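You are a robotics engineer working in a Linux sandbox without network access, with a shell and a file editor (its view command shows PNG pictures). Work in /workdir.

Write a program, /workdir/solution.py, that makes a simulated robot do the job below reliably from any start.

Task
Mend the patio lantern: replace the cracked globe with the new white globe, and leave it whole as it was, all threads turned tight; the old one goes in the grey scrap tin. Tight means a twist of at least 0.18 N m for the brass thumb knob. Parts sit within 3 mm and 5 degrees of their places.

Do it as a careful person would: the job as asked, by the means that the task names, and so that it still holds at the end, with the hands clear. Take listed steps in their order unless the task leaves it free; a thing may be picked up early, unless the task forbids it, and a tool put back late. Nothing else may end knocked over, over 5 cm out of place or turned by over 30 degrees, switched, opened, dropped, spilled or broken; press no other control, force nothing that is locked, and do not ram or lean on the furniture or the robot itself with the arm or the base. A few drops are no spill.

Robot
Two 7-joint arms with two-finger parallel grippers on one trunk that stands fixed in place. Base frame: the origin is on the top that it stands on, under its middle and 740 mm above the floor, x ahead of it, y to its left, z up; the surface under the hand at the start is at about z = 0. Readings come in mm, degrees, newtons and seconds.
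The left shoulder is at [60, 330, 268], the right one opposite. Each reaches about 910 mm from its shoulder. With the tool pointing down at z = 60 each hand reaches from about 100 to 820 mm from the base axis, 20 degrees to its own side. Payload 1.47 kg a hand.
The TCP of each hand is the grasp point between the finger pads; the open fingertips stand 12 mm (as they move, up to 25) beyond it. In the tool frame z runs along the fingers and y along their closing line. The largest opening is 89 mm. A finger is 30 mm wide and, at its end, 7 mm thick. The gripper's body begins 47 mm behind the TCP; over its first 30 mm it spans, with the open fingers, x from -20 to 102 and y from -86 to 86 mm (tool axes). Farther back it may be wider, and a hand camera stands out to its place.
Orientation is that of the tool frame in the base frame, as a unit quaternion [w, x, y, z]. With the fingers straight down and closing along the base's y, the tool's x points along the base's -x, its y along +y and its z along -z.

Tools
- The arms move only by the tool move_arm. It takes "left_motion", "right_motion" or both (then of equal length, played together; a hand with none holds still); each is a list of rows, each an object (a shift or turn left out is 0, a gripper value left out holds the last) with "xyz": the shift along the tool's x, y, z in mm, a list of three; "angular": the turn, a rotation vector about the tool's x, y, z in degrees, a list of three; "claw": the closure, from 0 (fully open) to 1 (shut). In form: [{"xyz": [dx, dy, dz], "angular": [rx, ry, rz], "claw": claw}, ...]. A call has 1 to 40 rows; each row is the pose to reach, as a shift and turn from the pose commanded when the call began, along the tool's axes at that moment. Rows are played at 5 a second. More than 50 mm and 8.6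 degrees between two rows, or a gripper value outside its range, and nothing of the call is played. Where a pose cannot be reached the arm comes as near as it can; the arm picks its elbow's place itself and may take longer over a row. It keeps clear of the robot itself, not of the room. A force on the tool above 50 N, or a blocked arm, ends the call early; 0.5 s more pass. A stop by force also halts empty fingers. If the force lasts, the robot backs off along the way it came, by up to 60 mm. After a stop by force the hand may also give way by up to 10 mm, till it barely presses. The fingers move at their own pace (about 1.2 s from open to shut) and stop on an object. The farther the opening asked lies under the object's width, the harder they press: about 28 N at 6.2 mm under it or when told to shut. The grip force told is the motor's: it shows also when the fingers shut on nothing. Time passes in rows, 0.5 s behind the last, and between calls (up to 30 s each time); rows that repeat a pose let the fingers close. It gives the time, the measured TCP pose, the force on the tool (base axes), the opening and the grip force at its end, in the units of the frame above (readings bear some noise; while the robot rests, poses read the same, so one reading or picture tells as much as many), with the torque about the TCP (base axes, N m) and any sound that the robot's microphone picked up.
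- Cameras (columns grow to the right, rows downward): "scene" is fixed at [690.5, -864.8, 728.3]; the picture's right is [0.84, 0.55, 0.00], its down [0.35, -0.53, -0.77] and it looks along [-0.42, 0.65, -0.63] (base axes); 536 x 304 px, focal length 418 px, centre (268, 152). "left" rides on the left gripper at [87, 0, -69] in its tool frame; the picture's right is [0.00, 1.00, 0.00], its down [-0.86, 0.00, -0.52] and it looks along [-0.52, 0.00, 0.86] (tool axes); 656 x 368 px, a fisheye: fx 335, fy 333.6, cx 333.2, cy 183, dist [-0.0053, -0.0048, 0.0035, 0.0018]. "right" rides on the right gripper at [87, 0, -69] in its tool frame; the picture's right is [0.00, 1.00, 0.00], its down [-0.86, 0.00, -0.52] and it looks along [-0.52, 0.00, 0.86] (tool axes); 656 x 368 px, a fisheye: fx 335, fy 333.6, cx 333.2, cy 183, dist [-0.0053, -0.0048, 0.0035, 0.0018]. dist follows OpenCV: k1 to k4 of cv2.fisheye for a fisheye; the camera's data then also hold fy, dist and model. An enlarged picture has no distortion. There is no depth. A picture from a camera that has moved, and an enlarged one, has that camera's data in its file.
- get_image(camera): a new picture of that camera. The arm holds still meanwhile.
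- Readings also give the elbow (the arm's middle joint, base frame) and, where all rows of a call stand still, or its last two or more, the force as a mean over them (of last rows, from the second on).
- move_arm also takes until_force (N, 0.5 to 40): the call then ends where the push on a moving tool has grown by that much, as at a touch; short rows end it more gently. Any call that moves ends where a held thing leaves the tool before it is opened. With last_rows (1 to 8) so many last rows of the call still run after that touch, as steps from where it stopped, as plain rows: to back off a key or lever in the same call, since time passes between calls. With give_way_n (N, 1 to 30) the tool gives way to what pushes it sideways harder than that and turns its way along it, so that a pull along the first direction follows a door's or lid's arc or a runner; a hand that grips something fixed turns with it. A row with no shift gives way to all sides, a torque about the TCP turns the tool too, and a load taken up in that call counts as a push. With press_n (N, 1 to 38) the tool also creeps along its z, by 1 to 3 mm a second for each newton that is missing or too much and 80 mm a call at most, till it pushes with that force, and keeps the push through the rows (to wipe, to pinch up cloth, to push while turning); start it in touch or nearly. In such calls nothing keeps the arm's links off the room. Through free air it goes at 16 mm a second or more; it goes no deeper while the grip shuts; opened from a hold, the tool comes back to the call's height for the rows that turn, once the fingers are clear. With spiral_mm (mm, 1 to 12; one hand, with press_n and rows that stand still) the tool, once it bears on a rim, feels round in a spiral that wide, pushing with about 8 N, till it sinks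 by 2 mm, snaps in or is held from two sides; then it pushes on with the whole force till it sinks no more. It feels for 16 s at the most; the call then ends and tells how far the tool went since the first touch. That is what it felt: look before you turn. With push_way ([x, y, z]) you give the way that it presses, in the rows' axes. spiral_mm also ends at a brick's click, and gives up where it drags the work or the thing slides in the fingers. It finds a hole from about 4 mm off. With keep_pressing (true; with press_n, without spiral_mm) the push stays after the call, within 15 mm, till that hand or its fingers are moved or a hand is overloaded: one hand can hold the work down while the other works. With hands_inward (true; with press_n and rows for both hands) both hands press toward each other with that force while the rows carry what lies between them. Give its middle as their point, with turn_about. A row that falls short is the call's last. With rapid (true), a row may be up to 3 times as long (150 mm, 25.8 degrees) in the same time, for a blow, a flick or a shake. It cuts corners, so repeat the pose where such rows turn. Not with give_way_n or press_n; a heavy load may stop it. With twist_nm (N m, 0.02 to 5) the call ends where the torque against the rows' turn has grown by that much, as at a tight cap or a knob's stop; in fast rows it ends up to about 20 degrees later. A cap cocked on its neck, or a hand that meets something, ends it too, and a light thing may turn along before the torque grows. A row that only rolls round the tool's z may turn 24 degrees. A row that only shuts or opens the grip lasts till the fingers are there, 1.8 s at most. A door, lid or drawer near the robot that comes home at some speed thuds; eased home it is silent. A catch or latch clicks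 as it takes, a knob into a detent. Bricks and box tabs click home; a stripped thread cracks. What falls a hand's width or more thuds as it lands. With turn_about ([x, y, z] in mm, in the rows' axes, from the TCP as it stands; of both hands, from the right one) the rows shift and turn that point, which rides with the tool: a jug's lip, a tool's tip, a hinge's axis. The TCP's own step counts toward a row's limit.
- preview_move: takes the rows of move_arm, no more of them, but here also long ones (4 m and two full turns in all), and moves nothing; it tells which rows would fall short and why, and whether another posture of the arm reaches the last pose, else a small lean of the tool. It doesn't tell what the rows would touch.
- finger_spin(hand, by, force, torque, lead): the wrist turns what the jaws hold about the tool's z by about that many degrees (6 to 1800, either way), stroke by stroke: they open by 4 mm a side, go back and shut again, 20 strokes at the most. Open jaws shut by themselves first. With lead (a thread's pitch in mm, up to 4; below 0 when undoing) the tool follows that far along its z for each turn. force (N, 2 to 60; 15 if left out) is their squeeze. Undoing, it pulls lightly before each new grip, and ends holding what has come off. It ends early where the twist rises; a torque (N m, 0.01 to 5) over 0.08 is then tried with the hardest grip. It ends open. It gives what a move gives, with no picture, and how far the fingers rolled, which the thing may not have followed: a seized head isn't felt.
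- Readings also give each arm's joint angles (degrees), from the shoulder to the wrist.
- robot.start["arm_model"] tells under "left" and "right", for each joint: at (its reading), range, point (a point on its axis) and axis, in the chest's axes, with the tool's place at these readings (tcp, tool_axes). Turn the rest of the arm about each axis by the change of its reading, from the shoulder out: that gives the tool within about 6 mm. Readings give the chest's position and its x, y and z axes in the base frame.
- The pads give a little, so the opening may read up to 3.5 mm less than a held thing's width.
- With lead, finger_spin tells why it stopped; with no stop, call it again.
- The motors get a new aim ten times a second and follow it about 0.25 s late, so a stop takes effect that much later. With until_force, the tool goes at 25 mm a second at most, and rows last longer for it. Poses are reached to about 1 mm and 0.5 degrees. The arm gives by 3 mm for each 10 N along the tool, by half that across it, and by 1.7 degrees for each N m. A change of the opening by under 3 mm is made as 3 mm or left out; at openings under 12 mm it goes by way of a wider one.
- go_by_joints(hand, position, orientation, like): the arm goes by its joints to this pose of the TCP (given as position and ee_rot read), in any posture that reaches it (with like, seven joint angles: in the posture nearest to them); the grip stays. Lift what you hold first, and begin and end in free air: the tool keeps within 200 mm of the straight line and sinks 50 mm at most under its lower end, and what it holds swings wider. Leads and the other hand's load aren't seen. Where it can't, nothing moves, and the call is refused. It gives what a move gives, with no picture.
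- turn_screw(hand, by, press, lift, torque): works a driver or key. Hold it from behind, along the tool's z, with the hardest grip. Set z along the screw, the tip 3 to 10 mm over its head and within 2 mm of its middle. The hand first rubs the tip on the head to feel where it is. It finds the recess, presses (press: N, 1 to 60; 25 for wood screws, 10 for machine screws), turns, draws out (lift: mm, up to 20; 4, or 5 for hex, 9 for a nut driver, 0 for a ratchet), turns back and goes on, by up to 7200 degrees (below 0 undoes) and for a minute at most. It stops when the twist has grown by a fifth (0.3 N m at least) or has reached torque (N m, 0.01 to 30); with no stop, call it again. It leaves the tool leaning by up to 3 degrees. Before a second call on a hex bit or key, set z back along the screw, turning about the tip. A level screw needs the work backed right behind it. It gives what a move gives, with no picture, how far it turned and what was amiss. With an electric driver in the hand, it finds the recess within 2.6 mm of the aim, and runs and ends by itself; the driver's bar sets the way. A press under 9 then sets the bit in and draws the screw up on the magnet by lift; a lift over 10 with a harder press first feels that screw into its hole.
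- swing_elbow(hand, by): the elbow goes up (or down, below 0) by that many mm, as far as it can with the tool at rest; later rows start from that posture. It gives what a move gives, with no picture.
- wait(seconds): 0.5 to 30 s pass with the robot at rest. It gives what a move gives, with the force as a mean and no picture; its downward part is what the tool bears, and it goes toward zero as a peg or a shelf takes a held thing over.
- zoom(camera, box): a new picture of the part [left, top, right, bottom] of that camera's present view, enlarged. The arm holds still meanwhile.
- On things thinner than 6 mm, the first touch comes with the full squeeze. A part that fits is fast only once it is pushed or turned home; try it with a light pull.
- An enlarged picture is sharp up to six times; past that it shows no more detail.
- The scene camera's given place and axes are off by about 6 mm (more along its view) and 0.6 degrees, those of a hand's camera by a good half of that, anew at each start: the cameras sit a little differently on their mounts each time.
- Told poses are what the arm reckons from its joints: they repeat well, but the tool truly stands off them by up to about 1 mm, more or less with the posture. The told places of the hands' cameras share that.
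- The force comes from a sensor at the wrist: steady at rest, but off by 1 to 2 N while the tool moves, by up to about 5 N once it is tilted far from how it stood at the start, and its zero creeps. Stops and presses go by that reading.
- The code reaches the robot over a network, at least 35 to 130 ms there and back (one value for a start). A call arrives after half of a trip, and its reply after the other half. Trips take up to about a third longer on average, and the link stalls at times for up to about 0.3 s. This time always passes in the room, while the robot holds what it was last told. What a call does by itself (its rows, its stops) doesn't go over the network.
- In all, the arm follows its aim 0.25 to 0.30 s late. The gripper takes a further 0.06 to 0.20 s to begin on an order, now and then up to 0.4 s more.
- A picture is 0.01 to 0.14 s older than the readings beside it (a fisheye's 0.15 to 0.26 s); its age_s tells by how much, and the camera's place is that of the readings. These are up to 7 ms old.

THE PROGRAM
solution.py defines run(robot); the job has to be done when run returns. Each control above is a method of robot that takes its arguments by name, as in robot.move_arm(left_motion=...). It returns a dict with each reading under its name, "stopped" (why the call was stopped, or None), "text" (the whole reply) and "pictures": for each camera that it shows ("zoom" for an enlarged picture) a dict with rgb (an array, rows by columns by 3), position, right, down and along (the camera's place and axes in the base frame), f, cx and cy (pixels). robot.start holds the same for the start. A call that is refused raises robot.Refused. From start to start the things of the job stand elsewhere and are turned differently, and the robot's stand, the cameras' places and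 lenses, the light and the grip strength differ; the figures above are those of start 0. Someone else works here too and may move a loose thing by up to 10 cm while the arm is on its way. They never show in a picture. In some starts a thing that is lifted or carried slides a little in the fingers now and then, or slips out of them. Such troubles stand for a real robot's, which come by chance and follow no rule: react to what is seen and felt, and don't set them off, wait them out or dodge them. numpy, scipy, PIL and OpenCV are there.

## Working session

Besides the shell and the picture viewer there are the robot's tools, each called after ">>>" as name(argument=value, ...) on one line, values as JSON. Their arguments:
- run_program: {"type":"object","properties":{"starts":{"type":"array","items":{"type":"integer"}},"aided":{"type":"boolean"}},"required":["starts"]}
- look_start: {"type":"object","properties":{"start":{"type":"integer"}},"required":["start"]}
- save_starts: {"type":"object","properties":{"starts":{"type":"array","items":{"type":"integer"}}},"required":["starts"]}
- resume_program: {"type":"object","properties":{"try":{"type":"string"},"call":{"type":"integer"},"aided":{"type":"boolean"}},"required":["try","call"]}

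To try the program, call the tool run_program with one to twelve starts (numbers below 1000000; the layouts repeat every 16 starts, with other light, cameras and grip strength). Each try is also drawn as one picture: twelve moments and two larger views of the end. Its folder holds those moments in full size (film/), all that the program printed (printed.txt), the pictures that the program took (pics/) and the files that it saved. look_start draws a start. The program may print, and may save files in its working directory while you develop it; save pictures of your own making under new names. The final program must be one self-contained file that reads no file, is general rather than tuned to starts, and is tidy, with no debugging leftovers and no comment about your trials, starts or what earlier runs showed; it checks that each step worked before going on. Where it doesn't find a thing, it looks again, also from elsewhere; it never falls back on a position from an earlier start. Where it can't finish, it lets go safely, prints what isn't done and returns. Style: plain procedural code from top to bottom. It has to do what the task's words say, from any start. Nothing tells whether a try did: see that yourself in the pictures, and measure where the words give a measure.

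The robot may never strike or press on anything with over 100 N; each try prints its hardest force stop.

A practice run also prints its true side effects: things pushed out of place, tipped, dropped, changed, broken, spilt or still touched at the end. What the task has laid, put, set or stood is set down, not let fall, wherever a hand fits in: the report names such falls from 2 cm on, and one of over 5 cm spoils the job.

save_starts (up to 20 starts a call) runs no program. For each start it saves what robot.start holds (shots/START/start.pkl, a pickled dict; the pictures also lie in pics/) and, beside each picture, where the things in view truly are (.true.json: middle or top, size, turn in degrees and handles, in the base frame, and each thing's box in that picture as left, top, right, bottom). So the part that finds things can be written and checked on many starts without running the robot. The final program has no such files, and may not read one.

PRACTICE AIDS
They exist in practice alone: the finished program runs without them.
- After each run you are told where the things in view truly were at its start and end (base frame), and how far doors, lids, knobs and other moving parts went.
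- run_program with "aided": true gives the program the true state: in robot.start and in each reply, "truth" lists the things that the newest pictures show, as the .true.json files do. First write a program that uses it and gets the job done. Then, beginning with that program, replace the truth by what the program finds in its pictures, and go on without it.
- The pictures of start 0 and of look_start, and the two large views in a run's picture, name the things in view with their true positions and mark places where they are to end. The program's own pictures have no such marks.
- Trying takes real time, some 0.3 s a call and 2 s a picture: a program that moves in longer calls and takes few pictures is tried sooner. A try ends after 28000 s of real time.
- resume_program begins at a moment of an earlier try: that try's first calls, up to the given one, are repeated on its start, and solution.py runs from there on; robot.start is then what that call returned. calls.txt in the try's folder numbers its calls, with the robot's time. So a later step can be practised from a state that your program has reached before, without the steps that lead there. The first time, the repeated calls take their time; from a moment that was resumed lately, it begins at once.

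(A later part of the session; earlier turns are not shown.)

>>> run_program(starts=[8423,8425,8426,8427])

```text
start 8423: the program ran to its end; ended at 1102 s after 590 calls; force stops 0; side effects: none; picture: runs/072_start8423/film.png
truly, at the start (base frame, mm): lantern base middle [437.0, 253.0, 74.0], turned 43.0 degrees; new white globe middle [337.0, 26.0, 35.0], turned 20.0 degrees; wire guard middle [437.0, 253.0, 82.0], turned 43.0 degrees; lantern hood middle [437.0, 253.0, 131.0], turned 43.0 degrees; brass thumb knob middle [437.0, 253.0, 151.0], turned 43.0 degrees; cracked globe middle [437.0, 253.0, 79.0], turned 43.0 degrees; lantern scrap top [800.0, -20.0, 4.0], turned 180.0 degrees; lantern leaflet middle [472.0, -314.0, 133.0], turned -161.0 degrees
truly, at the end (base frame, mm): lantern base middle [433.0, 262.0, 74.0], turned 45.0 degrees; new white globe middle [433.0, 263.0, 79.0], turned 51.0 degrees; wire guard middle [434.0, 265.0, 82.0], turned 50.0 degrees; lantern hood middle [434.0, 263.0, 131.0], turned 93.0 degrees; brass thumb knob middle [433.0, 262.0, 151.0], turned -64.0 degrees; cracked globe middle [802.0, -20.0, 39.0], turned 83.0 degrees; lantern scrap top [800.0, -20.0, 4.0], turned 180.0 degrees
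trying again: the knob slipped out
trying again: the fingers missed the knob
trying again: the fingers met something over the knob
trying again: the fingers met something over the knob
trying again: the fingers missed the knob
trying again: the fingers met something over the knob
trying again: the fingers missed the knob
trying again: the fingers missed the knob
trying again: the fingers missed the knob
done: the lantern is whole with its new globe, and the cracked one is in the tin

start 8425: the program ran to its end; ended at 601 s after 371 calls; force stops 0; side effects: none; picture: runs/072_start8425/film.png
truly, at the start (base frame, mm): lantern base middle [568.0, -304.0, 74.0], turned -63.0 degrees; new white globe middle [726.0, -52.0, 35.0], turned 1.0 degrees; wire guard middle [568.0, -304.0, 82.0], turned -63.0 degrees; lantern hood middle [568.0, -304.0, 131.0], turned -63.0 degrees; brass thumb knob middle [568.0, -304.0, 151.0], turned -63.0 degrees; cracked globe middle [568.0, -304.0, 79.0], turned -63.0 degrees; lantern scrap top [300.0, 20.0, 4.0], turned 0.0 degrees; grey scrap tin middle [300.0, 20.0, 15.0], turned 0.0 degrees; lantern leaflet middle [431.0, 325.0, 133.0], turned -11.0 degrees
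truly, at the end (base frame, mm): lantern base middle [561.0, -303.0, 74.0], turned -54.0 degrees; new white globe middle [562.0, -303.0, 79.0], turned -8.0 degrees; wire guard middle [563.0, -302.0, 82.0], turned -55.0 degrees; lantern hood middle [562.0, -303.0, 131.0], turned -25.0 degrees; brass thumb knob middle [561.0, -303.0, 151.0], turned 35.0 degrees; cracked globe middle [298.0, 22.0, 39.0], turned -12.0 degrees; lantern scrap top [300.0, 20.0, 4.0], turned 0.0 degrees
done: the lantern is whole with its new globe, and the cracked one is in the tin

start 8426: the program ran to its end; ended at 665 s after 416 calls; force stops 0; side effects: none; picture: runs/072_start8426/film.png
truly, at the start (base frame, mm): lantern base middle [627.0, -292.0, 74.0], turned -74.0 degrees; new white globe middle [669.0, 117.0, 35.0], turned 164.0 degrees; wire guard middle [627.0, -292.0, 82.0], turned -74.0 degrees; lantern hood middle [627.0, -292.0, 131.0], turned -74.0 degrees; brass thumb knob middle [627.0, -292.0, 151.0], turned -74.0 degrees; cracked globe middle [627.0, -292.0, 79.0], turned -74.0 degrees; lantern scrap top [300.0, 20.0, 4.0], turned 0.0 degrees; grey scrap tin middle [300.0, 20.0, 15.0], turned 0.0 degrees; lantern leaflet middle [420.0, 357.0, 133.0], turned -5.0 degrees
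truly, at the end (base frame, mm): lantern base middle [620.0, -286.0, 74.0], turned -82.0 degrees; new white globe middle [621.0, -286.0, 79.0], turned 126.0 degrees; wire guard middle [620.0, -286.0, 82.0], turned -80.0 degrees; lantern hood middle [620.0, -286.0, 131.0], turned -43.0 degrees; brass thumb knob middle [620.0, -286.0, 151.0], turned 8.0 degrees; cracked globe middle [300.0, 24.0, 39.0], turned -21.0 degrees; lantern scrap top [300.0, 20.0, 4.0], turned 0.0 degrees
trying again: the knob slipped out
trying again: the knob has slid in the fingers
done: the lantern is whole with its new globe, and the cracked one is in the tin

start 8427: the program ran to its end; ended at 610 s after 389 calls; force stops 0; side effects: none; picture: runs/072_start8427/film.png
truly, at the start (base frame, mm): lantern base middle [237.0, 108.0, 74.0], turned 48.0 degrees; new white globe middle [519.0, -103.0, 35.0], turned -68.0 degrees; wire guard middle [237.0, 108.0, 82.0], turned 48.0 degrees; lantern hood middle [237.0, 108.0, 131.0], turned 48.0 degrees; brass thumb knob middle [237.0, 108.0, 151.0], turned 48.0 degrees; cracked globe middle [237.0, 108.0, 79.0], turned 48.0 degrees; lantern scrap top [800.0, -20.0, 4.0], turned 180.0 degrees; lantern leaflet middle [638.0, -365.0, 133.0], turned 179.0 degrees
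truly, at the end (base frame, mm): lantern base middle [240.0, 100.0, 74.0], turned 40.0 degrees; new white globe middle [240.0, 100.0, 79.0], turned -35.0 degrees; wire guard middle [240.0, 99.0, 82.0], turned 41.0 degrees; lantern hood middle [240.0, 100.0, 131.0], turned 70.0 degrees; brass thumb knob middle [240.0, 100.0, 151.0], turned 102.0 degrees; cracked globe middle [801.0, -18.0, 39.0], turned 33.0 degrees; lantern scrap top [800.0, -20.0, 4.0], turned 180.0 degrees
done: the lantern is whole with its new globe, and the cracked one is in the tin
```

```bash
cd /workdir && cmp solution.py bak/solution_071.py && echo same && ls runs/072_start8423 runs/072_start8423/film && cat runs/072_start8423/printed.txt && ls runs/072_start8423/pics | tail -5 && tail -3 runs/072_start8423/calls.txt && ls dev && wc -l src/*
```

```text
same
runs/072_start8423:
calls.txt
film
film.png
pics
printed.txt
solution.py

runs/072_start8423/film:
00_0s.png
01_37s.png
02_71s.png
03_125s.png
04_174s.png
05_256s.png
06_353s.png
07_498s.png
08_658s.png
09_814s.png
10_956s.png
11_1102s.png
trying again: the knob slipped out
trying again: the fingers missed the knob
trying again: the fingers met something over the knob
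trying again: the fingers met something over the knob
trying again: the fingers missed the knob
trying again: the fingers met something over the knob
trying again: the fingers missed the knob
trying again: the fingers missed the knob
trying again: the fingers missed the knob
done: the lantern is whole with its new globe, and the cracked one is in the tin
609_zoom.png
622_zoom.json
622_zoom.png
643_zoom.json
643_zoom.png
588 1093.7 s move_arm
589 1100.6 s move_arm
590 1101.9 s go_by_joints
all_left.png
all_right.png
all_scene.png
bt.py
build.sh
c1.py
c2.py
c3.py
calls.py
common.py
ed.py
el.py
el2.py
el3.py
f1.py
fl.sh
g1.py
g2.py
g3.py
g4.py
grips.pkl
ik1.py
j1.py
k1.py
k2.py
k3.py
k4.py
k5.py
k6.py
lib0.py
m.png
mkres.py
nl.sh
o0.txt
o1.py
o1.txt
o2.py
o3.py
o4.pkl
o4.py
o5.pkl
o5.py
o6.py
o7.py
o8.py
o9.py
p1.py
p10.py
p11.py
p2.py
p9.py
q1.py
q2.py
room.py
s1.py
sq.sh
t1.py
t2.py
t3.py
t4.py
t5.py
t6.py
tq.py
trace.py
vis.py
w1.py
w2.py
w3.py
w4.py
w5.py
w6.py
w7.py
wrap.py
x_fall.py
x_far.py
x_free.py
x_hem.py
x_measure.py
x_post.py
x_res.py
x_show.py
x_slip.py
x_survey.py
x_swing.py
x_thread.py
x_tight.py
x_upset.py
   15 src/a_head.py
   41 src/b_shapes.py
   81 src/c_geom.py
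  241 src/d_fit.py
   93 src/e_survey.py
   85 src/f_kin.py
  189 src/g_motion.py
  243 src/h_plan.py
   65 src/i_survey.py
  324 src/j_handle.py
  113 src/k_knob.py
  181 src/l_recover.py
  148 src/m_right.py
  116 src/z_run.py
 1935 total
```

View /workdir/runs/072_start8423/film.png

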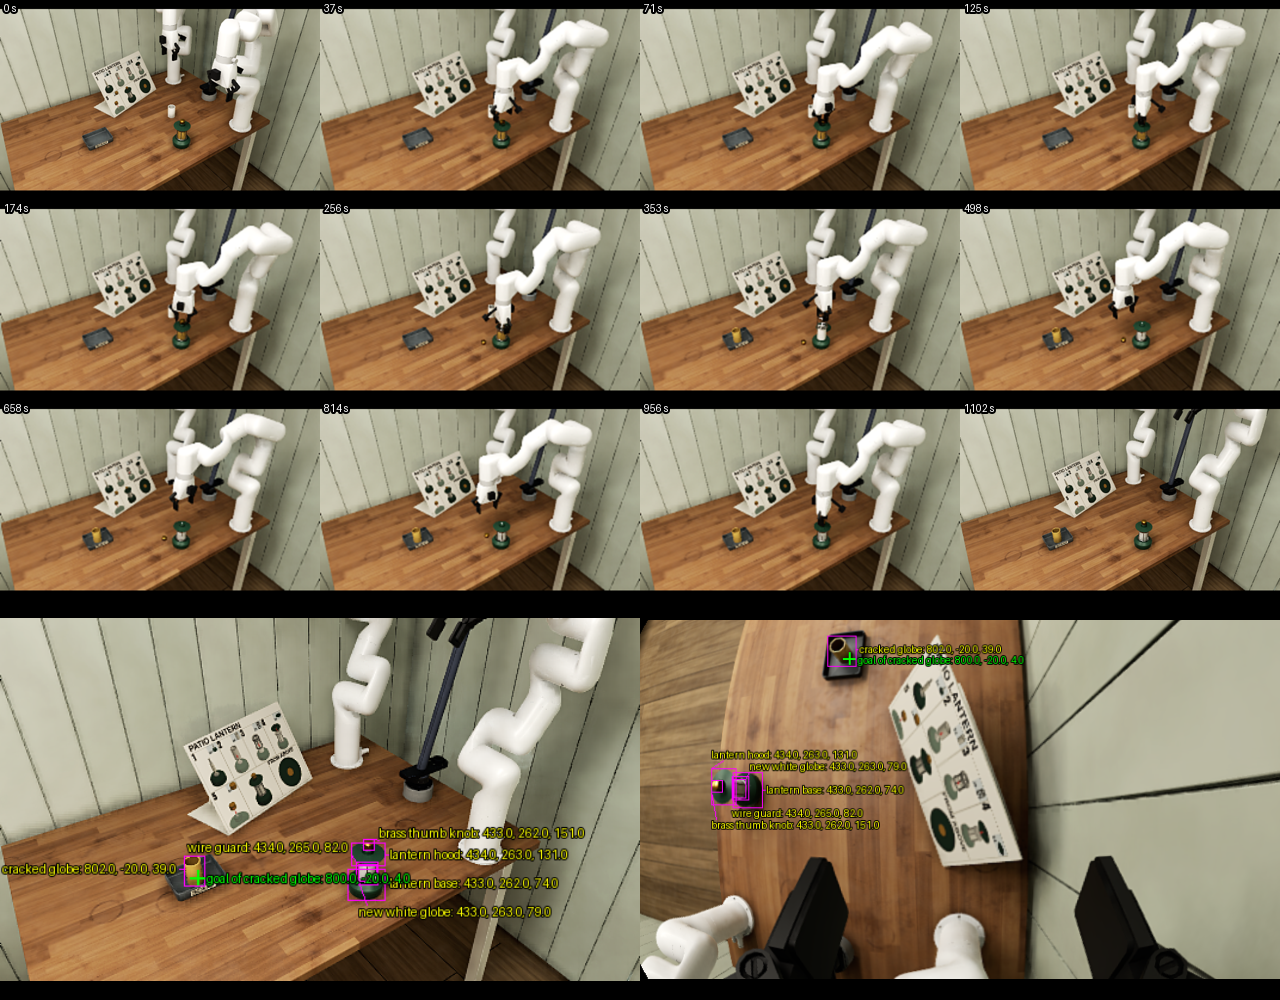

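```bash
cd /workdir && cat src/a_head.py src/b_shapes.py src/j_handle.py
```

```text
"""Mend the patio lantern: unscrew the knob, lay hood and guard aside, put the cracked
globe in the scrap tin, stack the white globe, guard and hood again and tighten the knob.

Lengths are in mm, angles in degrees, forces in N, all in the robot's base frame.
"""
from contextlib import suppress
from functools import lru_cache
from types import SimpleNamespace

import cv2
import numpy as np
from scipy.ndimage import minimum_filter
from scipy.spatial import ConvexHull
from scipy.spatial.transform import Rotation

# ---------------------------------------------------------------- the things

# Half sections (radius, height over the part's foot) of the turned parts, as closed outlines.
SECTIONS = {
    "base": [[(0, 0), (46, 0), (48, 2.5), (48, 28.4), (35.8, 43.8), (18.4, 44), (18.4, 47), (15, 51), (8, 51),
              (8, 120.2), (7.3, 121.2), (4, 121.2), (4, 146.7), (3, 148), (0, 148)]],
    "globe": [[(19.1, 0), (22.3, 0), (22.3, 70), (19.1, 70)]],
    "guard": [[(23.1, 0), (28, 0), (28, 4.2), (23.1, 4.2)],
              [(25, 58.6), (29, 58.6), (29, 75), (18.4, 75), (18.4, 72), (25, 72)]],
    "hood": [[(4.6, 0), (44, 0), (44, 1.5), (16, 7.9), (16, 19.8), (15, 21), (4.6, 21)]],
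    "knob": [[(0, 9), (4.3, 9), (4.3, 0), (13.4, 0), (13.5, 12.1), (13.4, 15.7), (7, 18.2), (0, 19)]],
}
SMOOTH = {"knob": [(7, 18.2)]}    # corners of a section that show no edge
CLEAR_EDGE = 0.1                  # change of log brightness per pixel at a clear edge
TIN = (70.0, 55.0, 30.0)          # half length, half width and height
TIN_FLOOR = 4.0
POST_TOP = 148.0
ON_POST = 25.0                    # a part whose foot is this near the post is on the lantern

# For each part: its shape and the height of its foot on the lantern.
PARTS = {"base": ("base", 0.0), "old globe": ("globe", 44.0), "new globe": ("globe", 44.0),
         "guard": ("guard", 44.0), "hood": ("hood", 121.0), "knob": ("knob", 141.6)}
STACK = ("new globe", "guard", "hood")
# For each shape: the width and height of the grip, how far beyond the TCP it lies, and the tool's usable tilts.
GRIPS = {"globe": (44.0, 60.0, 16.0, (0, 10, 20, 30, 40, 50)), "guard": (58.0, 67.0, 15.0, (0, 10, 20)),
         "hood": (32.0, 16.0, 19.0, (0,)), "knob": (27.0, 12.0, 16.5, (0,))}
BRIM_GRIP = (88.0, 20.0, 6.0)    # the same for a hood that lies upside down
SWING = (-35.0, 55.0)            # a quarter turn of the tool's tilt that keeps camera and wrist off the table
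# For each shape: the height of its foot just before it meets its seat or the post.
ENTRY = {"globe": 58.0, "guard": 120.0, "hood": 154.0, "knob": 154.0}
# For each shape: the leans at which it can rest on the table, and those worth trying when it is propped on something.
RESTS = {"globe": (0, 90), "guard": (0, 90, 180), "hood": (0, 180), "knob": (0, 87, 180)}
PROPS = {"globe": (25, 60), "guard": (25, 60), "hood": (15, 35, 60, 150), "knob": (25,)}
# For each shape: heights of its foot and leans at which it can get caught on the lantern.
PERCHES = {"globe": ((47, 4), (47, 8), (47, 12), (51, 0)),
           "guard": ((47, 4), (47, 8), (47, 12), (51, 0), *((z, 14) for z in range(57, 110, 10)),
                     (114, 0), (110, 12), *((106, lean) for lean in range(25, 70, 10))),
           "hood": (*((z, 0) for z in range(125, 150, 4)), (146, 12), (144, 25), (144, 35), (144, 45)),
           "knob": ((145, 0), (148, 0))}
PITCH = 1.25
THREAD = 6.0    # mm that the knob rises before it comes off

# ---------------------------------------------------------------- locating parts from close by

SEEN = 0.62    # the least score of an outline that is really there


def sound_rows(job, arm, poses, opening):
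    """How many of the poses the arm can follow before its own choice of posture gets it into trouble."""
    joints = [reading(job, arm, "joint angles")[None]]
    for tcp, rot in poses:
        joints.append(follow(arm, joints[-1], tcp[None], rot[None], 4)[0])
    joints = np.vstack(joints[1:])
    drift, natural = drift_of(arm, joints)
    cost, least = (posture_cost(job, arm, j, opening, [arm.holds], load_balls(arm)) for j in (joints, natural))
    return int(np.append((drift > 140) | (drift > 25) & (cost > least + 1), True).argmax())


def travel(job, arm, tcp, rot, opening=None):
    """Go to a pose through free air, and keep the elbow up."""
    width = opening or float(reading(job, arm, "opening"))
    poses = route(job, arm, tcp, rot, width) + [(tcp, rot)]
    while poses:
        count = sound_rows(job, arm, poses, width)
        if count < min(3, len(poses)):
            straighten(job, arm)
            count = max(sound_rows(job, arm, poses, width), 3)
        play(job, arm, poses[:count], opening)
        check_held(job, arm)
        if np.linalg.norm(reading(job, arm, "position") - poses[:count][-1][0]) > 15:
            raise Mishap("the arm was stopped on its way", "base")
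        poses = poses[count:]
    if drift_of(arm, reading(job, arm, "joint angles")[None])[0][0] > 70:
        straighten(job, arm)
        check_held(job, arm)


def rest(job, arm):
    pose = lookout_pose(arm, *LOOKOUTS[-1])
    if np.linalg.norm(arm.aim - pose[0]) > 30:
        travel(job, arm, *pose)


def take_turn(job, arm):
    """Make room for an arm."""
    if job.active is not arm:
        rest(job, job.active)
    job.active = arm


def held_body(job, arm):
    shape, foot, axis = arm.grip
    tcp, rot = pose_of(job, arm)
    return shape, tcp + rot @ foot, rot @ axis


def check_held(job, arm):
    if arm.holds and reading(job, arm, "opening") < arm.width - 5:
        name, job.parts[arm.holds], arm.holds = arm.holds, held_body(job, arm), None
        raise Mishap("the %s slipped out" % name, name)


def group_of(job, name):
    """The parts that stand together with this one, from the bottom up."""
    together = parts_on_lantern(job)
    return together if name in together else [name]


def bystanders(job, names):
    """The bodies of all other parts that are not in a hand."""
    return [body for name, body in job.parts.items() if name not in [*names, *(arm.holds for arm in job.arms)]]


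def top_of(job, name):
    """The height of all that stands with a part."""
    return max(foot[2] + max(axis[2], 0) * bulk(shape)[1] + np.hypot(*axis[:2]) * bulk(shape)[0]
               for shape, foot, axis in (job.parts[other] for other in group_of(job, name)))


def height_over(job, name, rot, opening):
    """The height of the TCP at which the fingertips clear all that stands with a part."""
    return top_of(job, name) + 12 + tip_drop(rot, opening)


def measure(job, view, names, radius, cover=()):
    """Note where parts that stand together are, within a radius of their noted place. Tells whether they show."""
    bodies = [job.parts[name] for name in names]
    others = [*cover, *bystanders(job, names)]
    shift, score = search([view], bodies, radius, 1.5, others)
    if score < SEEN:
        return False
    bodies, _, _ = fit_bodies([view], shifted(bodies, shift), [(2.0, 0.1, 0.05)] * len(bodies), others)
    for name, (shape, foot, _) in zip(names, bodies):
        job.parts[name] = shape, np.append(foot[:2], job.parts[name][1][2]), job.parts[name][2]
    return True


def fit_held_part(view, body, others):
    """Where a held part truly is. Unless it has clearly slid, its height tells how far off it is."""
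    shape, foot, axis = body
    (steady,), (share,), _ = fit_bodies([view], [body], [(1.0, 0.2, 0.3)], others)
    starts = [body]
    if share < 0.8:
        sunk = [(shape, foot - UP * drop, axis) for drop in range(-8, 23, 2)]
        starts += [start for _, start in best_guesses([view], sunk, 6, 1.0, others)[:3]]
    slid_share, slid = best_free_fit([view], starts, others)
    ray, moved = slid[1] - view.at, slid[1] - foot
    aside = moved - ray * moved[2] / ray[2]
    if slid_share > max(share - 0.03, 0.5) and abs(moved[2]) > (2.7 if shape == "knob" else 1.3):
        return slid
    if slid_share > share + 0.1:
        return slid if np.linalg.norm(aside) > 2.5 else (shape, foot + aside, axis)
    return steady


def measure_grip(job, arm, view, others=()):
    """Note how the held part sits in the fingers."""
    check_held(job, arm)
    shape, foot, axis = fit_held_part(view, held_body(job, arm), others)
    arm.grip = shape, (foot - view.tcp) @ view.rot, axis @ view.rot


def grip_pose(name, foot, rot):
    _, height, depth, _ = GRIPS[PARTS[name][0]]
    return foot + UP * height - depth * rot[:, 2]


def locate(job, arm, name, radius):
    """Take a close look at a part and all that stands with it."""
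    names = group_of(job, name)
    if not measure(job, look_closely(job, arm, [job.parts[other] for other in names], radius), names, radius):
        raise Mishap("the %s is not where it was" % names[0], names[0], name)


def hover_over(job, arm, name, rot, opening):
    """Bring the open hand over a part, its fingertips above all that stands there, and locate the part."""
    for _ in range(3):
        foot = job.parts[name][1]
        travel(job, arm, np.append(grip_pose(name, foot, rot)[:2], height_over(job, name, rot, opening)), rot, opening)
        locate(job, arm, name, 16)
        if np.linalg.norm(job.parts[name][1] - foot) < 8:
            return


def fit_mount(views, bodies):
    """From upright views of the whole lantern at several yaws: its bodies, and the change of the camera's mounting."""
    sights = [([search([view], shifted(bodies, UP * rise), 26, 2.0) for view in views], rise)
              for rise in range(-15, 16, 3)]
    found, rise = max(sights, key=lambda sight: sum(score for _, score in sight[0]))
    if min(score for _, score in found) < SEEN:
        raise Mishap("the lantern is not where it was", "base")
    # The lantern seems shifted by its own offset, and against that of the camera, which turns with the hand.
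    terms = np.vstack([np.hstack([np.eye(2), -view.rot[:2, :2]]) for view in views])
    seems = np.concatenate([shift[:2] for shift, _ in found])
    x, y, *offset = np.linalg.solve(terms.T @ terms + np.diag([0, 0, 0.02, 0.02]), terms.T @ seems)
    rough = np.array([*offset, rise, 0, 0, 0])
    for view in views:
        remount(view, rough)
    bodies, share, fine = fit_bodies(views, shifted(bodies, [x, y, 0]), [(5, 0.1, 0.05)] * len(bodies), (), (3, 0.3))
    if share[-2:].min() < 0.5:
        raise Mishap("the lantern's outline does not fit its pictures")
    return bodies, rough + fine


def calibrate(job):
    """Find the lantern exactly, and with it how the worker's camera truly sits."""
    arm, names, foot = job.worker, parts_on_lantern(job), job.parts["base"][1]
    bodies = [(PARTS[name][0], foot + UP * PARTS[name][1], UP) for name in names]
    low, high, _ = free_swing(job, arm)
    wrists = np.linspace(max(low, -110), min(high, 110), 3)
    over = foot + UP * 192 - level(azimuth_of(arm, foot)) * max(reach_to(arm, foot) - 675, 0)
    travel(job, arm, over + UP * 4, tool_down(azimuth_of(arm, foot) + wrists[0]), 89.0)
    views = []
    for wrist in wrists:
        roll(job, arm, wrist_of(arm) - wrist)
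        settle(job, arm, over, tool_down(azimuth_of(arm, foot) + wrist), tries=1)
        views.append(look_closely(job, arm, bodies, 20))
    bodies, change = fit_mount(views, bodies)
    arm.mount = arm.mount + change
    for name, (shape, found, _) in zip(names, bodies):
        job.parts[name] = shape, np.append(found[:2], PARTS[name][1]), UP


# ---------------------------------------------------------------- picking up and putting down


def grasp(job, arm, name, width=None, askew=False):
    """Shut the fingers on a part and note how it sits. One that is taken askew may turn to any of its sides."""
    set_fingers(job, arm, 0)
    shape, foot, axis = job.parts[name]
    arm.width = min(bulk(shape) * [2, 1]) if askew else width or GRIPS[shape][0]
    arm.askew, arm.leeway = askew, 8.0
    if not -4 <= reading(job, arm, "opening") - arm.width <= (np.inf if askew else 4):
        raise Mishap("the fingers missed the " + name, name)
    (tcp, rot), kept = pose_of(job, arm), [1, askew, 1]
    arm.holds, arm.grip = name, (shape, (foot - tcp) @ rot * kept, unit(axis @ rot * kept))


def release(job, arm):
    """Let go of what the hand holds and rise clear of it."""
    name, opening = arm.holds, min(max(arm.width, reading(job, arm, "opening")) + 24, 89)
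    job.parts[name], arm.holds = held_body(job, arm), None
    set_fingers(job, arm, opening)
    move(job, arm, np.append(arm.aim[:2], height_over(job, name, arm.aim_rot, opening)), stay=1)


def lift(job, arm):
    """Raise the held part clear of the table or the post; one that sticks is let back."""
    name, start, height = arm.holds, arm.aim, held_body(job, arm)[1][2]
    clear = move(job, arm, start + UP * (POST_TOP + 10 - height if height > 30 else 25), mm=5, until_force=6)
    check_held(job, arm)
    if not clear:
        lower(job, arm, height)
        release(job, arm)
        raise Mishap("the %s did not come free" % name, name)


def pick(job, arm, name, rot):
    opening = min(GRIPS[PARTS[name][0]][0] + 26, 89)
    hover_over(job, arm, name, rot, opening)
    tcp = grip_pose(name, job.parts[name][1], rot)
    if not move(job, arm, tcp + UP * 12, rot, mm=5, until_force=5):
        raise Mishap("the fingers met something over the " + name, "base", name)
    settle(job, arm, tcp, rot, tries=2)
    grasp(job, arm, name)
    lift(job, arm)


def carrying_pose(arm, foot, rot):
    """The pose, near rot, that has the held part upright with its foot there."""
    _, grip_foot, grip_axis = arm.grip
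    rot = turn(np.degrees(np.cross(rot @ grip_axis, UP))) @ rot
    return foot - rot @ grip_foot, rot


def lower(job, arm, height):
    """Lower the held part till it touches, at most a little under a height. Gives the height of its foot."""
    down = arm.aim + UP * (height - held_body(job, arm)[1][2])
    if arm.aim[2] - down[2] < 12 or move(job, arm, down + UP * 6, mm=3, until_force=3):
        move(job, arm, down - UP * 4, mm=1.2, until_force=3)
    check_held(job, arm)
    return held_body(job, arm)[1][2]


def placing_pose(arm, spot, rot):
    """The pose near rot in which the held part, upright if it nearly is, or a fingertip touches down at a spot."""
    shape, grip_foot, grip_axis = arm.grip
    if lean_of(rot @ grip_axis) < 30:
        rot = carrying_pose(arm, spot, rot)[1]
    tcp = resting_body(shape, spot, rot @ grip_axis)[1] - rot @ grip_foot
    return np.append(tcp[:2], max(tcp[2], spot[2] + tip_drop(rot, arm.width))), rot


def set_down(job, arm, spot, rot):
    """Set the held part down on the table or in the tin. Tells whether it stands upright."""
    name = arm.holds
    tcp, rot = placing_pose(arm, spot, rot)
    if np.linalg.norm(tcp + UP * 35 - arm.aim) > 25:
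        travel(job, arm, tcp + UP * 35, rot)
    measure_grip(job, arm, look_closely(job, arm, [held_body(job, arm)], 10))
    tcp, rot = placing_pose(arm, spot, rot)
    settle(job, arm, tcp + UP * 25, rot, tries=1)
    height = (tcp + rot @ arm.grip[1])[2]
    if lower(job, arm, height) > height + arm.leeway:
        arm.leeway += 7    # it may hang lower in the fingers than it seems
        raise Mishap("the %s met something on its way down" % name)
    release(job, arm)
    shape, foot, axis = job.parts[name]
    if lean_of(axis) < 30:
        job.parts[name] = shape, np.append(foot[:2], spot[2]), UP
        locate(job, arm, name, 8)
    return lean_of(axis) < 30


def resting_tilt(shape, slant):
    """The tool's tilt that stands a part held at this slant or else lays it down. The hood tips onto its foot."""
    stands = abs(slant - np.mean(SWING)) < 55
    return np.where(stands, slant, slant - np.sign(slant) * (70 if shape == "hood" else 90)), stands


def put_down(job, arm):
    """Set the held part on the handiest free spot, with room to take it up again. Tells whether it stands upright."""
    tilt, stands = resting_tilt(arm.grip[0], slant_of(arm))
    tilt = tilt_of(arm.aim_rot) if arm.askew else tilt
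    tilts = [tilt] if stands or arm.askew or arm.holds == "hood" else [tilt, SWING[int(slant_of(arm) < 0)]]
    spots = np.array(free_spots(job, arm.holds, arm.aim, job.parts["base"][1]))
    yaws = azimuth_of(arm, spots)[:, None] + WRISTS
    rots = tool_down(yaws, np.array(tilts)[:, None, None, None])
    ahead, _, height = placing_pose(arm, np.zeros(3), tool_down(0.0, tilt))[0]
    tcps = spots[:, None] + level(yaws) * ahead + UP * (height + np.array([0, 50])[:, None, None, None])
    tcps = np.broadcast_to(tcps, (len(tilts), *tcps.shape))
    cost = pose_cost(job, arm, tcps, rots, min(arm.width + 30, 89), [arm.holds]).sum((0, 1))
    cost += (WRISTS / 150) ** 2 + abs(WRISTS - wrist_of(arm)) / 150 + apart(spots, arm.aim)[:, None] / 120
    spot, wrist = np.unravel_index(cost.argmin(), cost.shape)
    return set_down(job, arm, spots[spot], rots[0, 0, spot, wrist])


def line_up(job, arm, rot, height, radius):
    """Look at the held part and the lantern together, and bring the part over its seat at that height."""
    names = group_of(job, "base")
    view = look_closely(job, arm, [held_body(job, arm), *(job.parts[name] for name in names)], 6)
    measure_grip(job, arm, view, [job.parts[name] for name in names])
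    if not measure(job, view, names, radius, [held_body(job, arm)]):
        raise Mishap("the lantern is not where it was", "base")
    if arm.holds == "knob" and np.linalg.norm(arm.grip[1] - [0, 0, sum(GRIPS["knob"][1:3])]) > 2.5:
        raise Mishap("the knob has slid in the fingers", "knob")
    seat = job.parts["new globe" if arm.holds == "guard" else "base"][1]
    settle(job, arm, *carrying_pose(arm, np.append(seat[:2], height), rot))


def stack(job, arm, rot):
    """Lower the held part onto its seat on the lantern, without letting go."""
    name, (shape, seat) = arm.holds, PARTS[arm.holds]
    seat = POST_TOP - 0.4 if name == "knob" else seat
    travel(job, arm, *carrying_pose(arm, job.parts["base"][1] + UP * (POST_TOP + 12), rot))
    line_up(job, arm, rot, ENTRY[shape], 16)
    for tried in range(5):
        if tried or ENTRY[shape] < POST_TOP:
            line_up(job, arm, rot, ENTRY[shape], 6)
        if tried > 1:
            settle(job, arm, arm.aim + 1.3 * level(120.0 * tried))
        if lower(job, arm, seat) < seat + 2.5:
            return
        move(job, arm, arm.aim + UP * (ENTRY[shape] + 4 - held_body(job, arm)[1][2]), mm=6)
    raise Mishap("the %s does not go onto its seat" % name, name)
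```

```bash
cd /workdir && cat src/k_knob.py src/l_recover.py src/z_run.py
```

```text
# ---------------------------------------------------------------- the thread
# The hand bears down while it turns the knob, so that friction keeps the lantern from turning along.
# job.risen is how many mm the knob stands over its seat, or None while it is off the post.

TIGHT = 0.18


def twist(job, arm):
    """The torque that resists screwing in."""
    return float(reading(job, arm, "wrist_torque")[2] - arm.zero_twist)


def bear(job, arm, force):
    """Press down with a force and yield to any push from the side."""
    for _ in range(6):
        excess = felt(job, arm) - UP * force
        if abs(excess[2]) < 1.5 + 0.1 * force and np.linalg.norm(excess[:2]) < 1.5 + 0.1 * force:
            return
        move(job, arm, arm.aim + GIVE * np.clip(excess, -12, 12), stay=1)


def screw(job, arm, degrees, step, torque=None):
    """Turn the held knob, inward if positive. Tells whether the torque ended the turn."""
    before = wrist_of(arm)
    roll(job, arm, degrees, step, **({"twist_nm": torque} if torque else {}))
    job.risen = float(np.clip(job.risen - PITCH * (before - wrist_of(arm)) / 360, 0.0, THREAD))
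    return "torque" in (job.now["stopped"] or "")


def take_knob(job, arm, wrist, deeper=0.0):
    """Take a new, well centred hold of the knob on the post, with the hand at that wrist angle."""
    if arm.holds:
        arm.holds = None
        set_fingers(job, arm, 50)
    foot = np.append(job.parts["base"][1][:2], PARTS["knob"][1] + job.risen)
    job.parts["knob"] = "knob", foot, UP
    over = grip_pose("knob", foot, tool_down(0.0)) + UP * 14
    if apart(over, arm.aim) > 8 or abs(tilt_of(arm.aim_rot)) > 4:
        hover_over(job, arm, "knob", tool_down(azimuth_of(arm, foot) + wrist), 50.0)
    else:
        move(job, arm, over, tool_down(yaw_of(arm.aim_rot)), opening=50)
        roll(job, arm, wrist_of(arm) - wrist)
        locate(job, arm, "knob", 8)
    rot = tool_down(azimuth_of(arm, foot) + wrist)
    settle(job, arm, grip_pose("knob", job.parts["knob"][1], rot) - UP * deeper, rot)
    grasp(job, arm, "knob")


def is_attached(job, arm):
    """Pull lightly at the held knob. One that is free is left a little above the post."""
    eased = arm.aim + GIVE * felt(job, arm)
    move(job, arm, eased + UP * 2.2, mm=2, stay=2)
    if felt(job, arm)[2] > -2.5 and move(job, arm, eased + UP * 9, mm=1.5, until_force=3) and felt(job, arm)[2] > -2.5:
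        job.risen = None
        return False
    move(job, arm, eased, mm=3)
    return True


def wrench(job, arm, wrist, degrees):
    """Turn the knob with the fingertips pressed on the hood, which leaves the grip all its friction for turning."""
    take_knob(job, arm, wrist, deeper=1.5)
    bear(job, arm, 30)
    for _ in range(round(abs(degrees) / 24)):
        screw(job, arm, np.sign(degrees) * 24, 2.0)
        bear(job, arm, 30)
    bear(job, arm, 0)


def unscrew(job, arm):
    """Undo the knob and end with it in the hand."""
    low, high, _ = free_swing(job, arm)
    stuck = job.risen < 0.5
    for _ in range(int(4000 / (high - low))):
        if stuck:
            wrench(job, arm, low, -48)
        take_knob(job, arm, low)
        bear(job, arm, 6)
        stuck = screw(job, arm, low - high, 15.0, 0.14) and job.risen < 1.5
        if not is_attached(job, arm):
            return
    raise Failure("the knob does not come off")


def tighten(job, arm, wrist, torque):
    """Turn the knob with the fingertips clear of the hood. Tells whether it resisted with that torque."""
    take_knob(job, arm, wrist, deeper=-1.5)
    bear(job, arm, 12)
    tight = screw(job, arm, 36, 1.5, float(np.clip(torque - twist(job, arm), 0.1, 0.35)))
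    bear(job, arm, 0)
    return tight


def screw_on(job, arm):
    """Run the knob down the post and tighten it."""
    low, high, _ = free_swing(job, arm)
    torques = [TIGHT + 0.05, TIGHT + 0.04, TIGHT + 0.02, TIGHT + 0.01]
    for _ in range(int(4000 / (high - low))):
        if not arm.holds or wrist_of(arm) < high - 20:
            take_knob(job, arm, high)
        bear(job, arm, 9)
        snug = screw(job, arm, wrist_of(arm) - low, 12.0, 0.1)
        if not is_attached(job, arm):
            raise Mishap("the knob did not catch the thread")
        if snug and job.risen < 2:
            tight = tighten(job, arm, high, torques.pop(0))
            wrench(job, arm, high, 24)
            if tight:
                return release(job, arm)
            if not torques:
                break
    raise Failure("the knob does not get tight")

# ---------------------------------------------------------------- finding again what was moved or has fallen

STRAY = 130.0    # how far round a place one search goes
BRASS = 0.62     # log of green over blue, above which a pixel is yellower than wood


def resting_bodies(shape, place, leans):
    return [resting_body(shape, place, leaning(way, lean)[:, 2]) for lean in leans
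            for way in np.linspace(0, 360, int(23.5 * np.sin(np.radians(lean))) + 1, endpoint=False)]


def look_over(job, arm, place, height, wrist=0.0):
    """Bring the camera to see a place from a height, as nearly at that wrist angle as is handy."""
    tilts = np.array([tilt_of(arm.aim_rot)] if arm.holds else np.arange(-40.0, 61.0, 10.0))[:, None]
    rots = tool_down(azimuth_of(arm, place) + WRISTS, tilts)
    tcps = place - rots[..., 2] * (height - place[2]) / -rots[..., 2:, 2]
    cost = pose_cost(job, arm, tcps, rots, 89.0, [arm.holds], load_balls(arm))
    cost += (tilts / 40) ** 2 + ((WRISTS - wrist) / 45) ** 2
    best = np.unravel_index(cost.argmin(), cost.shape)
    travel(job, arm, tcps[best], rots[best], None if arm.holds else 89.0)


def look_round(job, arm, place, height, bodies=None):
    """Views of a place from up to three sides: wide ones, or enlarged ones of some bodies."""
    views = []
    for wrist in (-80, 0, 80) if wrist_of(arm) < 0 else (80, 0, -80):
        with suppress(NoWay):
            look_over(job, arm, place, height, wrist)
            views.append(look_closely(job, arm, bodies, 25) if bodies else look(job, arm))
    return views


def find_tin(job, views, radius, least, cover=()):
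    _, foot, way = job.tin
    tins = [("tin", foot, level(heading(way) + angle)) for angle in (range(-90, 90, 6) if radius > 30 else (-4, 0, 4))]
    score, tin = best_guesses(views, tins, radius, 3.0, cover)[0]
    if score > least:
        job.tin = tin
    return score > least


def find_lantern(job, arm, views, radius):
    names = parts_on_lantern(job)
    before = [job.parts[name] for name in names]
    shift, _ = search(views, before, radius, 3.0)
    job.parts.update(zip(names, shifted(before, shift)))
    look_over(job, arm, job.parts["base"][1] + UP * 100, 260 if arm.holds else 195)
    cover = [held_body(job, arm)] if arm.holds else []
    view = look_closely(job, arm, [job.parts[name] for name in names], 16)
    if measure(job, view, names, 16, cover) or measure(job, view, ["base"], 16, cover):
        return True
    job.parts.update(zip(names, before))
    return False


def fit_loose_part(views, shape, spot, others):
    """How a part rests or leans near a spot, and the share of its outline that shows there."""
    fits = []
    for lean in (*RESTS[shape], *PROPS[shape]):
        _, body = best_guesses(views, resting_bodies(shape, spot, [lean]), 16, 2.0, others)[0]
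        place = np.append(middle_of(body)[:2], spot[2])
        ways = heading(body[2]) + (np.arange(-9, 10, 3) if lean % 180 else np.zeros(1))
        turned = [resting_body(shape, place, leaning(way, lean)[:, 2]) for way in ways]
        _, body = best_guesses(views, turned, 5, 1.0, others)[0]
        if lean in RESTS[shape]:
            (resting,), (share,), _ = fit_bodies(views, [body], [(3.0, 0.2, 5.0 if lean % 180 else 0.05)], others)
            fits.append((share + 0.08, resting))
        (propped,), (share,), _ = fit_bodies(views, [body], [(5.0, 5.0, 10.0)], others, reaches=WIDE_REACHES)
        fits.append((share, propped))
    return max(fits, key=lambda fit: fit[0])


def has_colour(views, shape, points):
    """Whether the colour at points suits a shape. The small knob is told from other edges by its brass."""
    if shape != "knob":
        return True
    pixels = [project(view, points[..., None, :] + np.array(ring(7, 0))) for view in views]
    brass = [(sample(view.tone[..., 1] - view.tone[..., 2], p) > BRASS) & in_picture(view, p)
             for view, p in zip(views, pixels)]
    return sum(seen.mean(-1) for seen in brass) > 0.2 * len(views)


def find_part(job, arm, name, views, place):
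    """Search round a place for a loose part in any resting pose, and confirm it from close by."""
    (shape, _, last_axis), last = job.parts[name], middle_of(job.parts[name]) * [1, 1, 0]
    others = bystanders(job, [name])

    def possible(shifts):
        points = place + shifts + UP * 10
        vacant = thing_gap(job, points, [name, "tin"]) > min(bulk(shape)[0], bulk(shape)[1] / 2) - 5
        return vacant & (beyond(job.room, points) < 0) & has_colour(views, shape, points)

    tried = []
    for score, body in best_guesses(views, resting_bodies(shape, place, RESTS[shape]), STRAY, 3.0, (), possible):
        spot = middle_of(body) * [1, 1, 0]
        if not score or len(tried) == 3 or any(np.linalg.norm(spot - other) < 25 for other in tried):
            continue
        tried.append(spot)
        job.parts[name] = body
        close = look_round(job, arm, spot + UP * 20, 195, [body])
        share, job.parts[name] = fit_loose_part(close, shape, spot + UP * floor_at(job, spot), others)
        middle = middle_of(job.parts[name])
        if share > 0.57 and thing_gap(job, middle, [name, "tin"]) > 0 and has_colour(close, shape, middle):
            # A globe's ends look alike: its top is where it was last, or the way that it has toppled.
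            top = 4 * last_axis + UP + (spot - last) / 40
            if shape == "globe" and job.parts[name][2] @ top < 0:
                job.parts[name] = reversed_body(job.parts[name])
            return True
    job.parts[name] = resting_body(shape, last, last_axis)
    return False


def in_tin(job, point):
    _, foot, way = job.tin
    return (abs((point - foot) @ np.column_stack([way, np.cross(UP, way)])) < TIN[:2]).all()


def floor_at(job, point):
    return TIN_FLOOR if in_tin(job, point) else 0.0


def is_seated(job, name):
    return name in parts_on_lantern(job) and abs(job.parts[name][1][2] - PARTS[name][1]) < 0.1


def fit_perched_part(views, shape, base, others):
    """How a part is caught on the lantern, and the share of its outline that shows there."""
    bodies = [(shape, base + UP * z, leaning(way, lean)[:, 2]) for z, lean in PERCHES[shape]
              for way in np.linspace(0, 360, min(3 * lean + 1, 12 + lean // 2), endpoint=False)]
    return best_free_fit(views, [body for _, body in best_guesses(views, bodies, 18, 2.0, others)[:4]], others)


def find_on_lantern(job, arm, name):
    """Look for a part on its seat, or else caught on the post, and note it there. Tells whether it shows."""
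    shape, seat = PARTS[name]
    below, others = [other for other in parts_on_lantern(job) if other != name], bystanders(job, [name])
    base = job.parts["base"][1]
    span = [(shape, base + UP * max(seat, POST_TOP - 30), UP), *(job.parts[other] for other in below)]
    views = [look_closely(job, arm, span, 8)]
    score, body = best_guesses(views, [(shape, base + UP * seat, UP)], 3, 1.0, others)[0]
    if score > 0.8:
        (body,), _, _ = fit_bodies(views, [body], [(1.0, 2.0, 2.0)], others)
    else:
        views += look_round(job, arm, base + UP * 120, 260, span)
        share, body = fit_perched_part(views, shape, base, others)
        if share < (0.65 if name == "knob" else 0.42) or apart(body[1], base) > ON_POST:
            return False
    _, foot, axis = body
    straight = lean_of(axis) < 4
    height = seat if straight and abs(foot[2] - seat) < 3.3 else max(foot[2], seat + 1)
    job.parts[name] = shape, np.append(foot[:2], height), UP if straight else axis
    if name == "knob":
        job.risen = height - seat if straight else None
    if straight and not measure(job, views[0], [*below, name], 4):
        raise Mishap("the lantern is not where it was", "base")
    return True


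def find_again(job, name):
    """Find the tin or the lantern, from farther up if need be, or a part, farther and farther from where it was."""
    last = (job.tin[1] if name == "tin" else middle_of(job.parts[name])) * [1, 1, 0]
    if name in ("tin", "base"):
        for height, radius in ((260, STRAY), (380, 300)):
            views = look_round(job, job.active, last, height)
            if find_tin(job, views, radius, 0.55) if name == "tin" else find_lantern(job, job.active, views, radius):
                return
    else:
        if np.linalg.norm(last - job.parts["base"][1]) < 30:
            look_over(job, job.active, job.parts["base"][1] + UP * 100, 230)
            if find_on_lantern(job, job.active, name):
                return
        if name == "knob":
            job.risen = None
        for place in [last, *(last + 170 * n * level(angle) for n in (1, 2, 3) for angle in np.arange(0, 360, 60 / n))]:
            arm = min(job.arms, key=lambda arm: abs(reach_to(arm, place) - 450) + 250 * (arm is not job.worker))
            if place is last or beyond(job.room, place) < 0 and 100 < reach_to(arm, place) < 900 and place[0] > 0:
                take_turn(job, arm)
                if find_part(job, arm, name, look_round(job, arm, place, 260), place):
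                    return
    raise Failure("could not find the %s again" % name)

# ---------------------------------------------------------------- the job


def fetch(job, name, goal):
    """Pick up a part so that it can be stood at a goal, by way of a free spot if one hold does not serve both places.

    Gives the arm and its rotation at the goal. Only the worker acts at the lantern.
    """
    if job.active.holds:
        cost, arm, (rot,) = best_grip(job, [job.active], name, goal)
        if cost < BLOCKED:
            return arm, rot
        put_down(job, arm)
    foot = job.parts[name][1]
    givers, takers = ([job.worker] if place[2] > 30 else job.arms for place in (foot, goal))
    cost, arm, (first, second) = best_grip(job, [job.worker], name, foot, goal)
    if cost > FAIR and name.endswith("globe"):
        relays = [(best_grip(job, givers, name, foot, spot), best_grip(job, takers, name, spot, goal), spot)
                  for spot in free_spots(job, name, foot, goal)]
        give, take, spot = min(relays, key=lambda relay: relay[0][0] + relay[1][0])
        if give[0] + take[0] < cost - 2:
            take_turn(job, give[1])
            pick(job, give[1], name, give[2][0])
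            set_down(job, give[1], spot, give[2][1])
            _, arm, (first, second) = take
    take_turn(job, arm)
    pick(job, arm, name, first)
    return arm, second


def lay_aside(job, name):
    """Take a part off the lantern and stand it on a free spot."""
    arm, base = job.worker, job.parts["base"][1]
    if name == "knob" and job.risen is not None:
        unscrew(job, arm)
    elif name in parts_on_lantern(job):
        foot = job.parts[name][1]
        spots = free_spots(job, name, base)[:10]
        costs = [best_grip(job, [arm], name, foot, spot)[0] + apart(spot, base) / 100 for spot in spots]
        fetch(job, name, spots[np.argmin(costs)])
    if arm.holds:
        put_down(job, arm)


def discard_globe(job):
    """Stand the cracked globe in the tin."""
    if job.active.holds or not in_tin(job, middle_of(job.parts["old globe"])):
        arm, rot = fetch(job, "old globe", job.tin[1] + UP * TIN_FLOOR)
        travel(job, arm, *carrying_pose(arm, job.tin[1] + UP * 46, rot))
        if not find_tin(job, [look(job, arm)], 20, 0.7, [held_body(job, arm)]):
            raise Mishap("the tin is not where it was", "tin")
        set_down(job, arm, job.tin[1] + UP * TIN_FLOOR, rot)


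def put_on(job, last):
    """Seat a part on the lantern, and first any below it that had to come off again."""
    for name in STACK[:STACK.index(last) + 1]:
        if not is_seated(job, name):
            arm, rot = fetch(job, name, job.parts["base"][1] + UP * PARTS[name][1])
            stack(job, arm, rot)
            release(job, arm)
            if not find_on_lantern(job, arm, name) or not is_seated(job, name):
                raise Mishap("the %s is not on its seat" % name, name)


def put_on_knob(job):
    arm = job.worker
    if job.risen is None:
        put_on(job, "hood")
        fetch(job, "knob", job.parts["base"][1] + UP * POST_TOP)
        stack(job, arm, tool_down(azimuth_of(arm, job.parts["base"][1]) + free_swing(job, arm)[1]))
        job.risen = THREAD
    screw_on(job, arm)
    if not find_on_lantern(job, arm, "knob") or not is_seated(job, "knob"):
        if job.risen is not None:
            unscrew(job, arm)
        raise Mishap("the knob jammed before it was down", "knob")


def withdraw(job, arm):
    """Stand down whatever is in the hand and move clear of the things."""
    with suppress(Mishap, Failure):
        back_off(job, arm)
        if arm.holds:
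            put_down(job, arm)
    with suppress(Mishap):
        if arm.holds:
            move(job, arm, arm.aim * [1, 1, 0], mm=4, until_force=3)
            release(job, arm)
        rest(job, arm)


def run(robot):
    job = SimpleNamespace(robot=robot, now=dict(robot.start), active=None, risen=0.0,
                          arms=[make_arm(hand, robot.start) for hand in ("left", "right")])
    steps = [("locate the lantern", calibrate),
             ("unscrew the knob", lay_aside, "knob"),
             ("take off the hood", lay_aside, "hood"),
             ("take off the guard", lay_aside, "guard"),
             ("put the cracked globe in the tin", discard_globe),
             ("put on the new globe", put_on, "new globe"),
             ("put on the guard", put_on, "guard"),
             ("put on the hood", put_on, "hood"),
             ("tighten the knob", put_on_knob)]
    try:
        survey(job)
        job.active = job.worker = choose_worker(job)
        while steps:
            attempt(job, *steps[0][1:])
            steps.pop(0)
        print("done: the lantern is whole with its new globe, and the cracked one is in the tin")
    except Exception as trouble:    # whatever it is, the hand still has to let go safely
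        print("stopped: %s. Not done: %s" % (trouble, "; ".join(step[0] for step in steps)))
    if job.active:
        withdraw(job, job.active)
```

```bash
cd /workdir && ls runs/072_start8423/pics | grep png | tr '\n' ' '; echo; awk '$3=="s" && ($4=="zoom"||$4=="get_image")' runs/072_start8423/calls.txt | tr '\n' ';'
```

```text
000_left.png 000_right.png 000_scene.png 005_left.png 008_left.png 010_left.png 014_right.png 016_right.png 019_right.png 024_zoom.png 027_zoom.png 031_zoom.png 035_zoom.png 065_zoom.png 078_zoom.png 095_zoom.png 110_zoom.png 126_zoom.png 141_zoom.png 157_left.png 159_left.png 161_left.png 164_zoom.png 166_zoom.png 168_zoom.png 171_zoom.png 173_zoom.png 179_zoom.png 186_zoom.png 188_zoom.png 196_zoom.png 203_zoom.png 205_zoom.png 216_left.png 217_zoom.png 223_zoom.png 225_zoom.png 227_zoom.png 235_zoom.png 237_zoom.png 246_zoom.png 248_zoom.png 255_zoom.png 259_zoom.png 266_zoom.png 268_zoom.png 276_zoom.png 283_zoom.png 286_zoom.png 296_left.png 299_left.png 301_left.png 303_zoom.png 305_zoom.png 307_zoom.png 310_zoom.png 312_zoom.png 318_left.png 320_left.png 323_left.png 325_zoom.png 327_left.png 329_left.png 331_left.png 334_zoom.png 336_zoom.png 338_zoom.png 340_zoom.png 342_zoom.png 349_left.png 351_left.png 353_left.png 355_zoom.png 357_left.png 359_left.png 362_left.png 364_zoom.png 366_zoom.png 368_zoom.png 370_zoom.png 372_zoom.png 383_left.png 385_left.png 387_left.png 390_zoom.png 392_zoom.png 394_zoom.png 396_zoom.png 398_zoom.png 405_left.png 407_left.png 409_left.png 411_zoom.png 413_left.png 415_left.png 417_left.png 419_zoom.png 422_zoom.png 424_zoom.png 426_zoom.png 428_zoom.png 438_left.png 441_left.png 443_left.png 445_zoom.png 447_zoom.png 449_zoom.png 451_zoom.png 454_zoom.png 464_left.png 466_left.png 468_left.png 470_zoom.png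 472_zoom.png 475_zoom.png 477_zoom.png 479_zoom.png 489_left.png 491_left.png 493_left.png 496_zoom.png 498_zoom.png 500_zoom.png 502_zoom.png 504_zoom.png 511_zoom.png 528_zoom.png 544_zoom.png 561_zoom.png 578_zoom.png 593_zoom.png 609_zoom.png 622_zoom.png 643_zoom.png 
4 8.2 s get_image;6 10.7 s get_image;8 13.8 s get_image;11 16.6 s get_image;13 19.1 s get_image;15 22.1 s get_image;19 32.0 s zoom;22 34.9 s zoom;25 37.8 s zoom;28 47.1 s zoom;52 76.1 s zoom;63 93.1 s zoom;77 113.8 s zoom;89 132.1 s zoom;103 152.6 s zoom;116 171.8 s zoom;129 193.0 s get_image;131 197.2 s get_image;133 201.5 s get_image;135 209.6 s zoom;137 213.8 s zoom;139 218.1 s zoom;141 228.7 s zoom;143 230.9 s zoom;149 240.6 s zoom;155 248.0 s zoom;157 251.8 s zoom;164 267.1 s zoom;170 276.0 s zoom;172 279.3 s zoom;181 300.6 s get_image;182 300.7 s zoom;188 308.9 s zoom;190 314.2 s zoom;192 315.7 s zoom;199 326.3 s zoom;201 328.2 s zoom;209 338.4 s zoom;211 341.3 s zoom;218 351.5 s zoom;221 354.7 s zoom;228 368.1 s zoom;230 371.6 s zoom;237 381.0 s zoom;244 391.2 s zoom;246 394.6 s zoom;256 414.2 s get_image;258 418.5 s get_image;260 422.7 s get_image;262 429.9 s zoom;264 434.2 s zoom;266 438.5 s zoom;268 448.5 s zoom;270 451.8 s zoom;276 464.0 s get_image;278 468.3 s get_image;280 472.6 s get_image;282 478.0 s zoom;284 482.7 s get_image;286 486.9 s get_image;288 491.2 s get_image;290 498.2 s zoom;292 502.4 s zoom;294 506.7 s zoom;296 516.6 s zoom;298 520.0 s zoom;304 532.1 s get_image;306 536.4 s get_image;308 540.6 s get_image;310 546.0 s zoom;312 550.7 s get_image;314 554.9 s get_image;316 559.1 s get_image;318 566.5 s zoom;320 570.8 s zoom;322 575.0 s zoom;324 585.0 s zoom;326 588.4 s zoom;336 607.6 s get_image;338 612.0 s get_image;340 616.3 s get_image;342 623.6 s zoom;344 627.8 s zoom;346 632.1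 s zoom;348 642.0 s zoom;350 645.4 s zoom;356 657.7 s get_image;358 661.9 s get_image;360 666.1 s get_image;362 671.4 s zoom;364 676.1 s get_image;366 680.4 s get_image;368 684.6 s get_image;370 691.9 s zoom;372 696.1 s zoom;374 700.3 s zoom;376 710.5 s zoom;378 713.8 s zoom;388 732.7 s get_image;390 736.9 s get_image;392 741.1 s get_image;394 748.7 s zoom;396 752.9 s zoom;398 757.1 s zoom;400 767.2 s zoom;402 771.5 s zoom;412 789.1 s get_image;414 793.4 s get_image;416 797.6 s get_image;418 805.1 s zoom;420 809.4 s zoom;422 813.6 s zoom;424 824.1 s zoom;426 828.5 s zoom;436 844.8 s get_image;438 849.1 s get_image;440 853.3 s get_image;442 860.7 s zoom;444 865.1 s zoom;446 869.3 s zoom;448 879.5 s zoom;450 884.7 s zoom;457 901.9 s zoom;473 928.6 s zoom;489 953.3 s zoom;505 978.5 s zoom;522 1004.8 s zoom;536 1027.6 s zoom;552 1051.2 s zoom;564 1066.0 s zoom;585 1090.6 s zoom;
```

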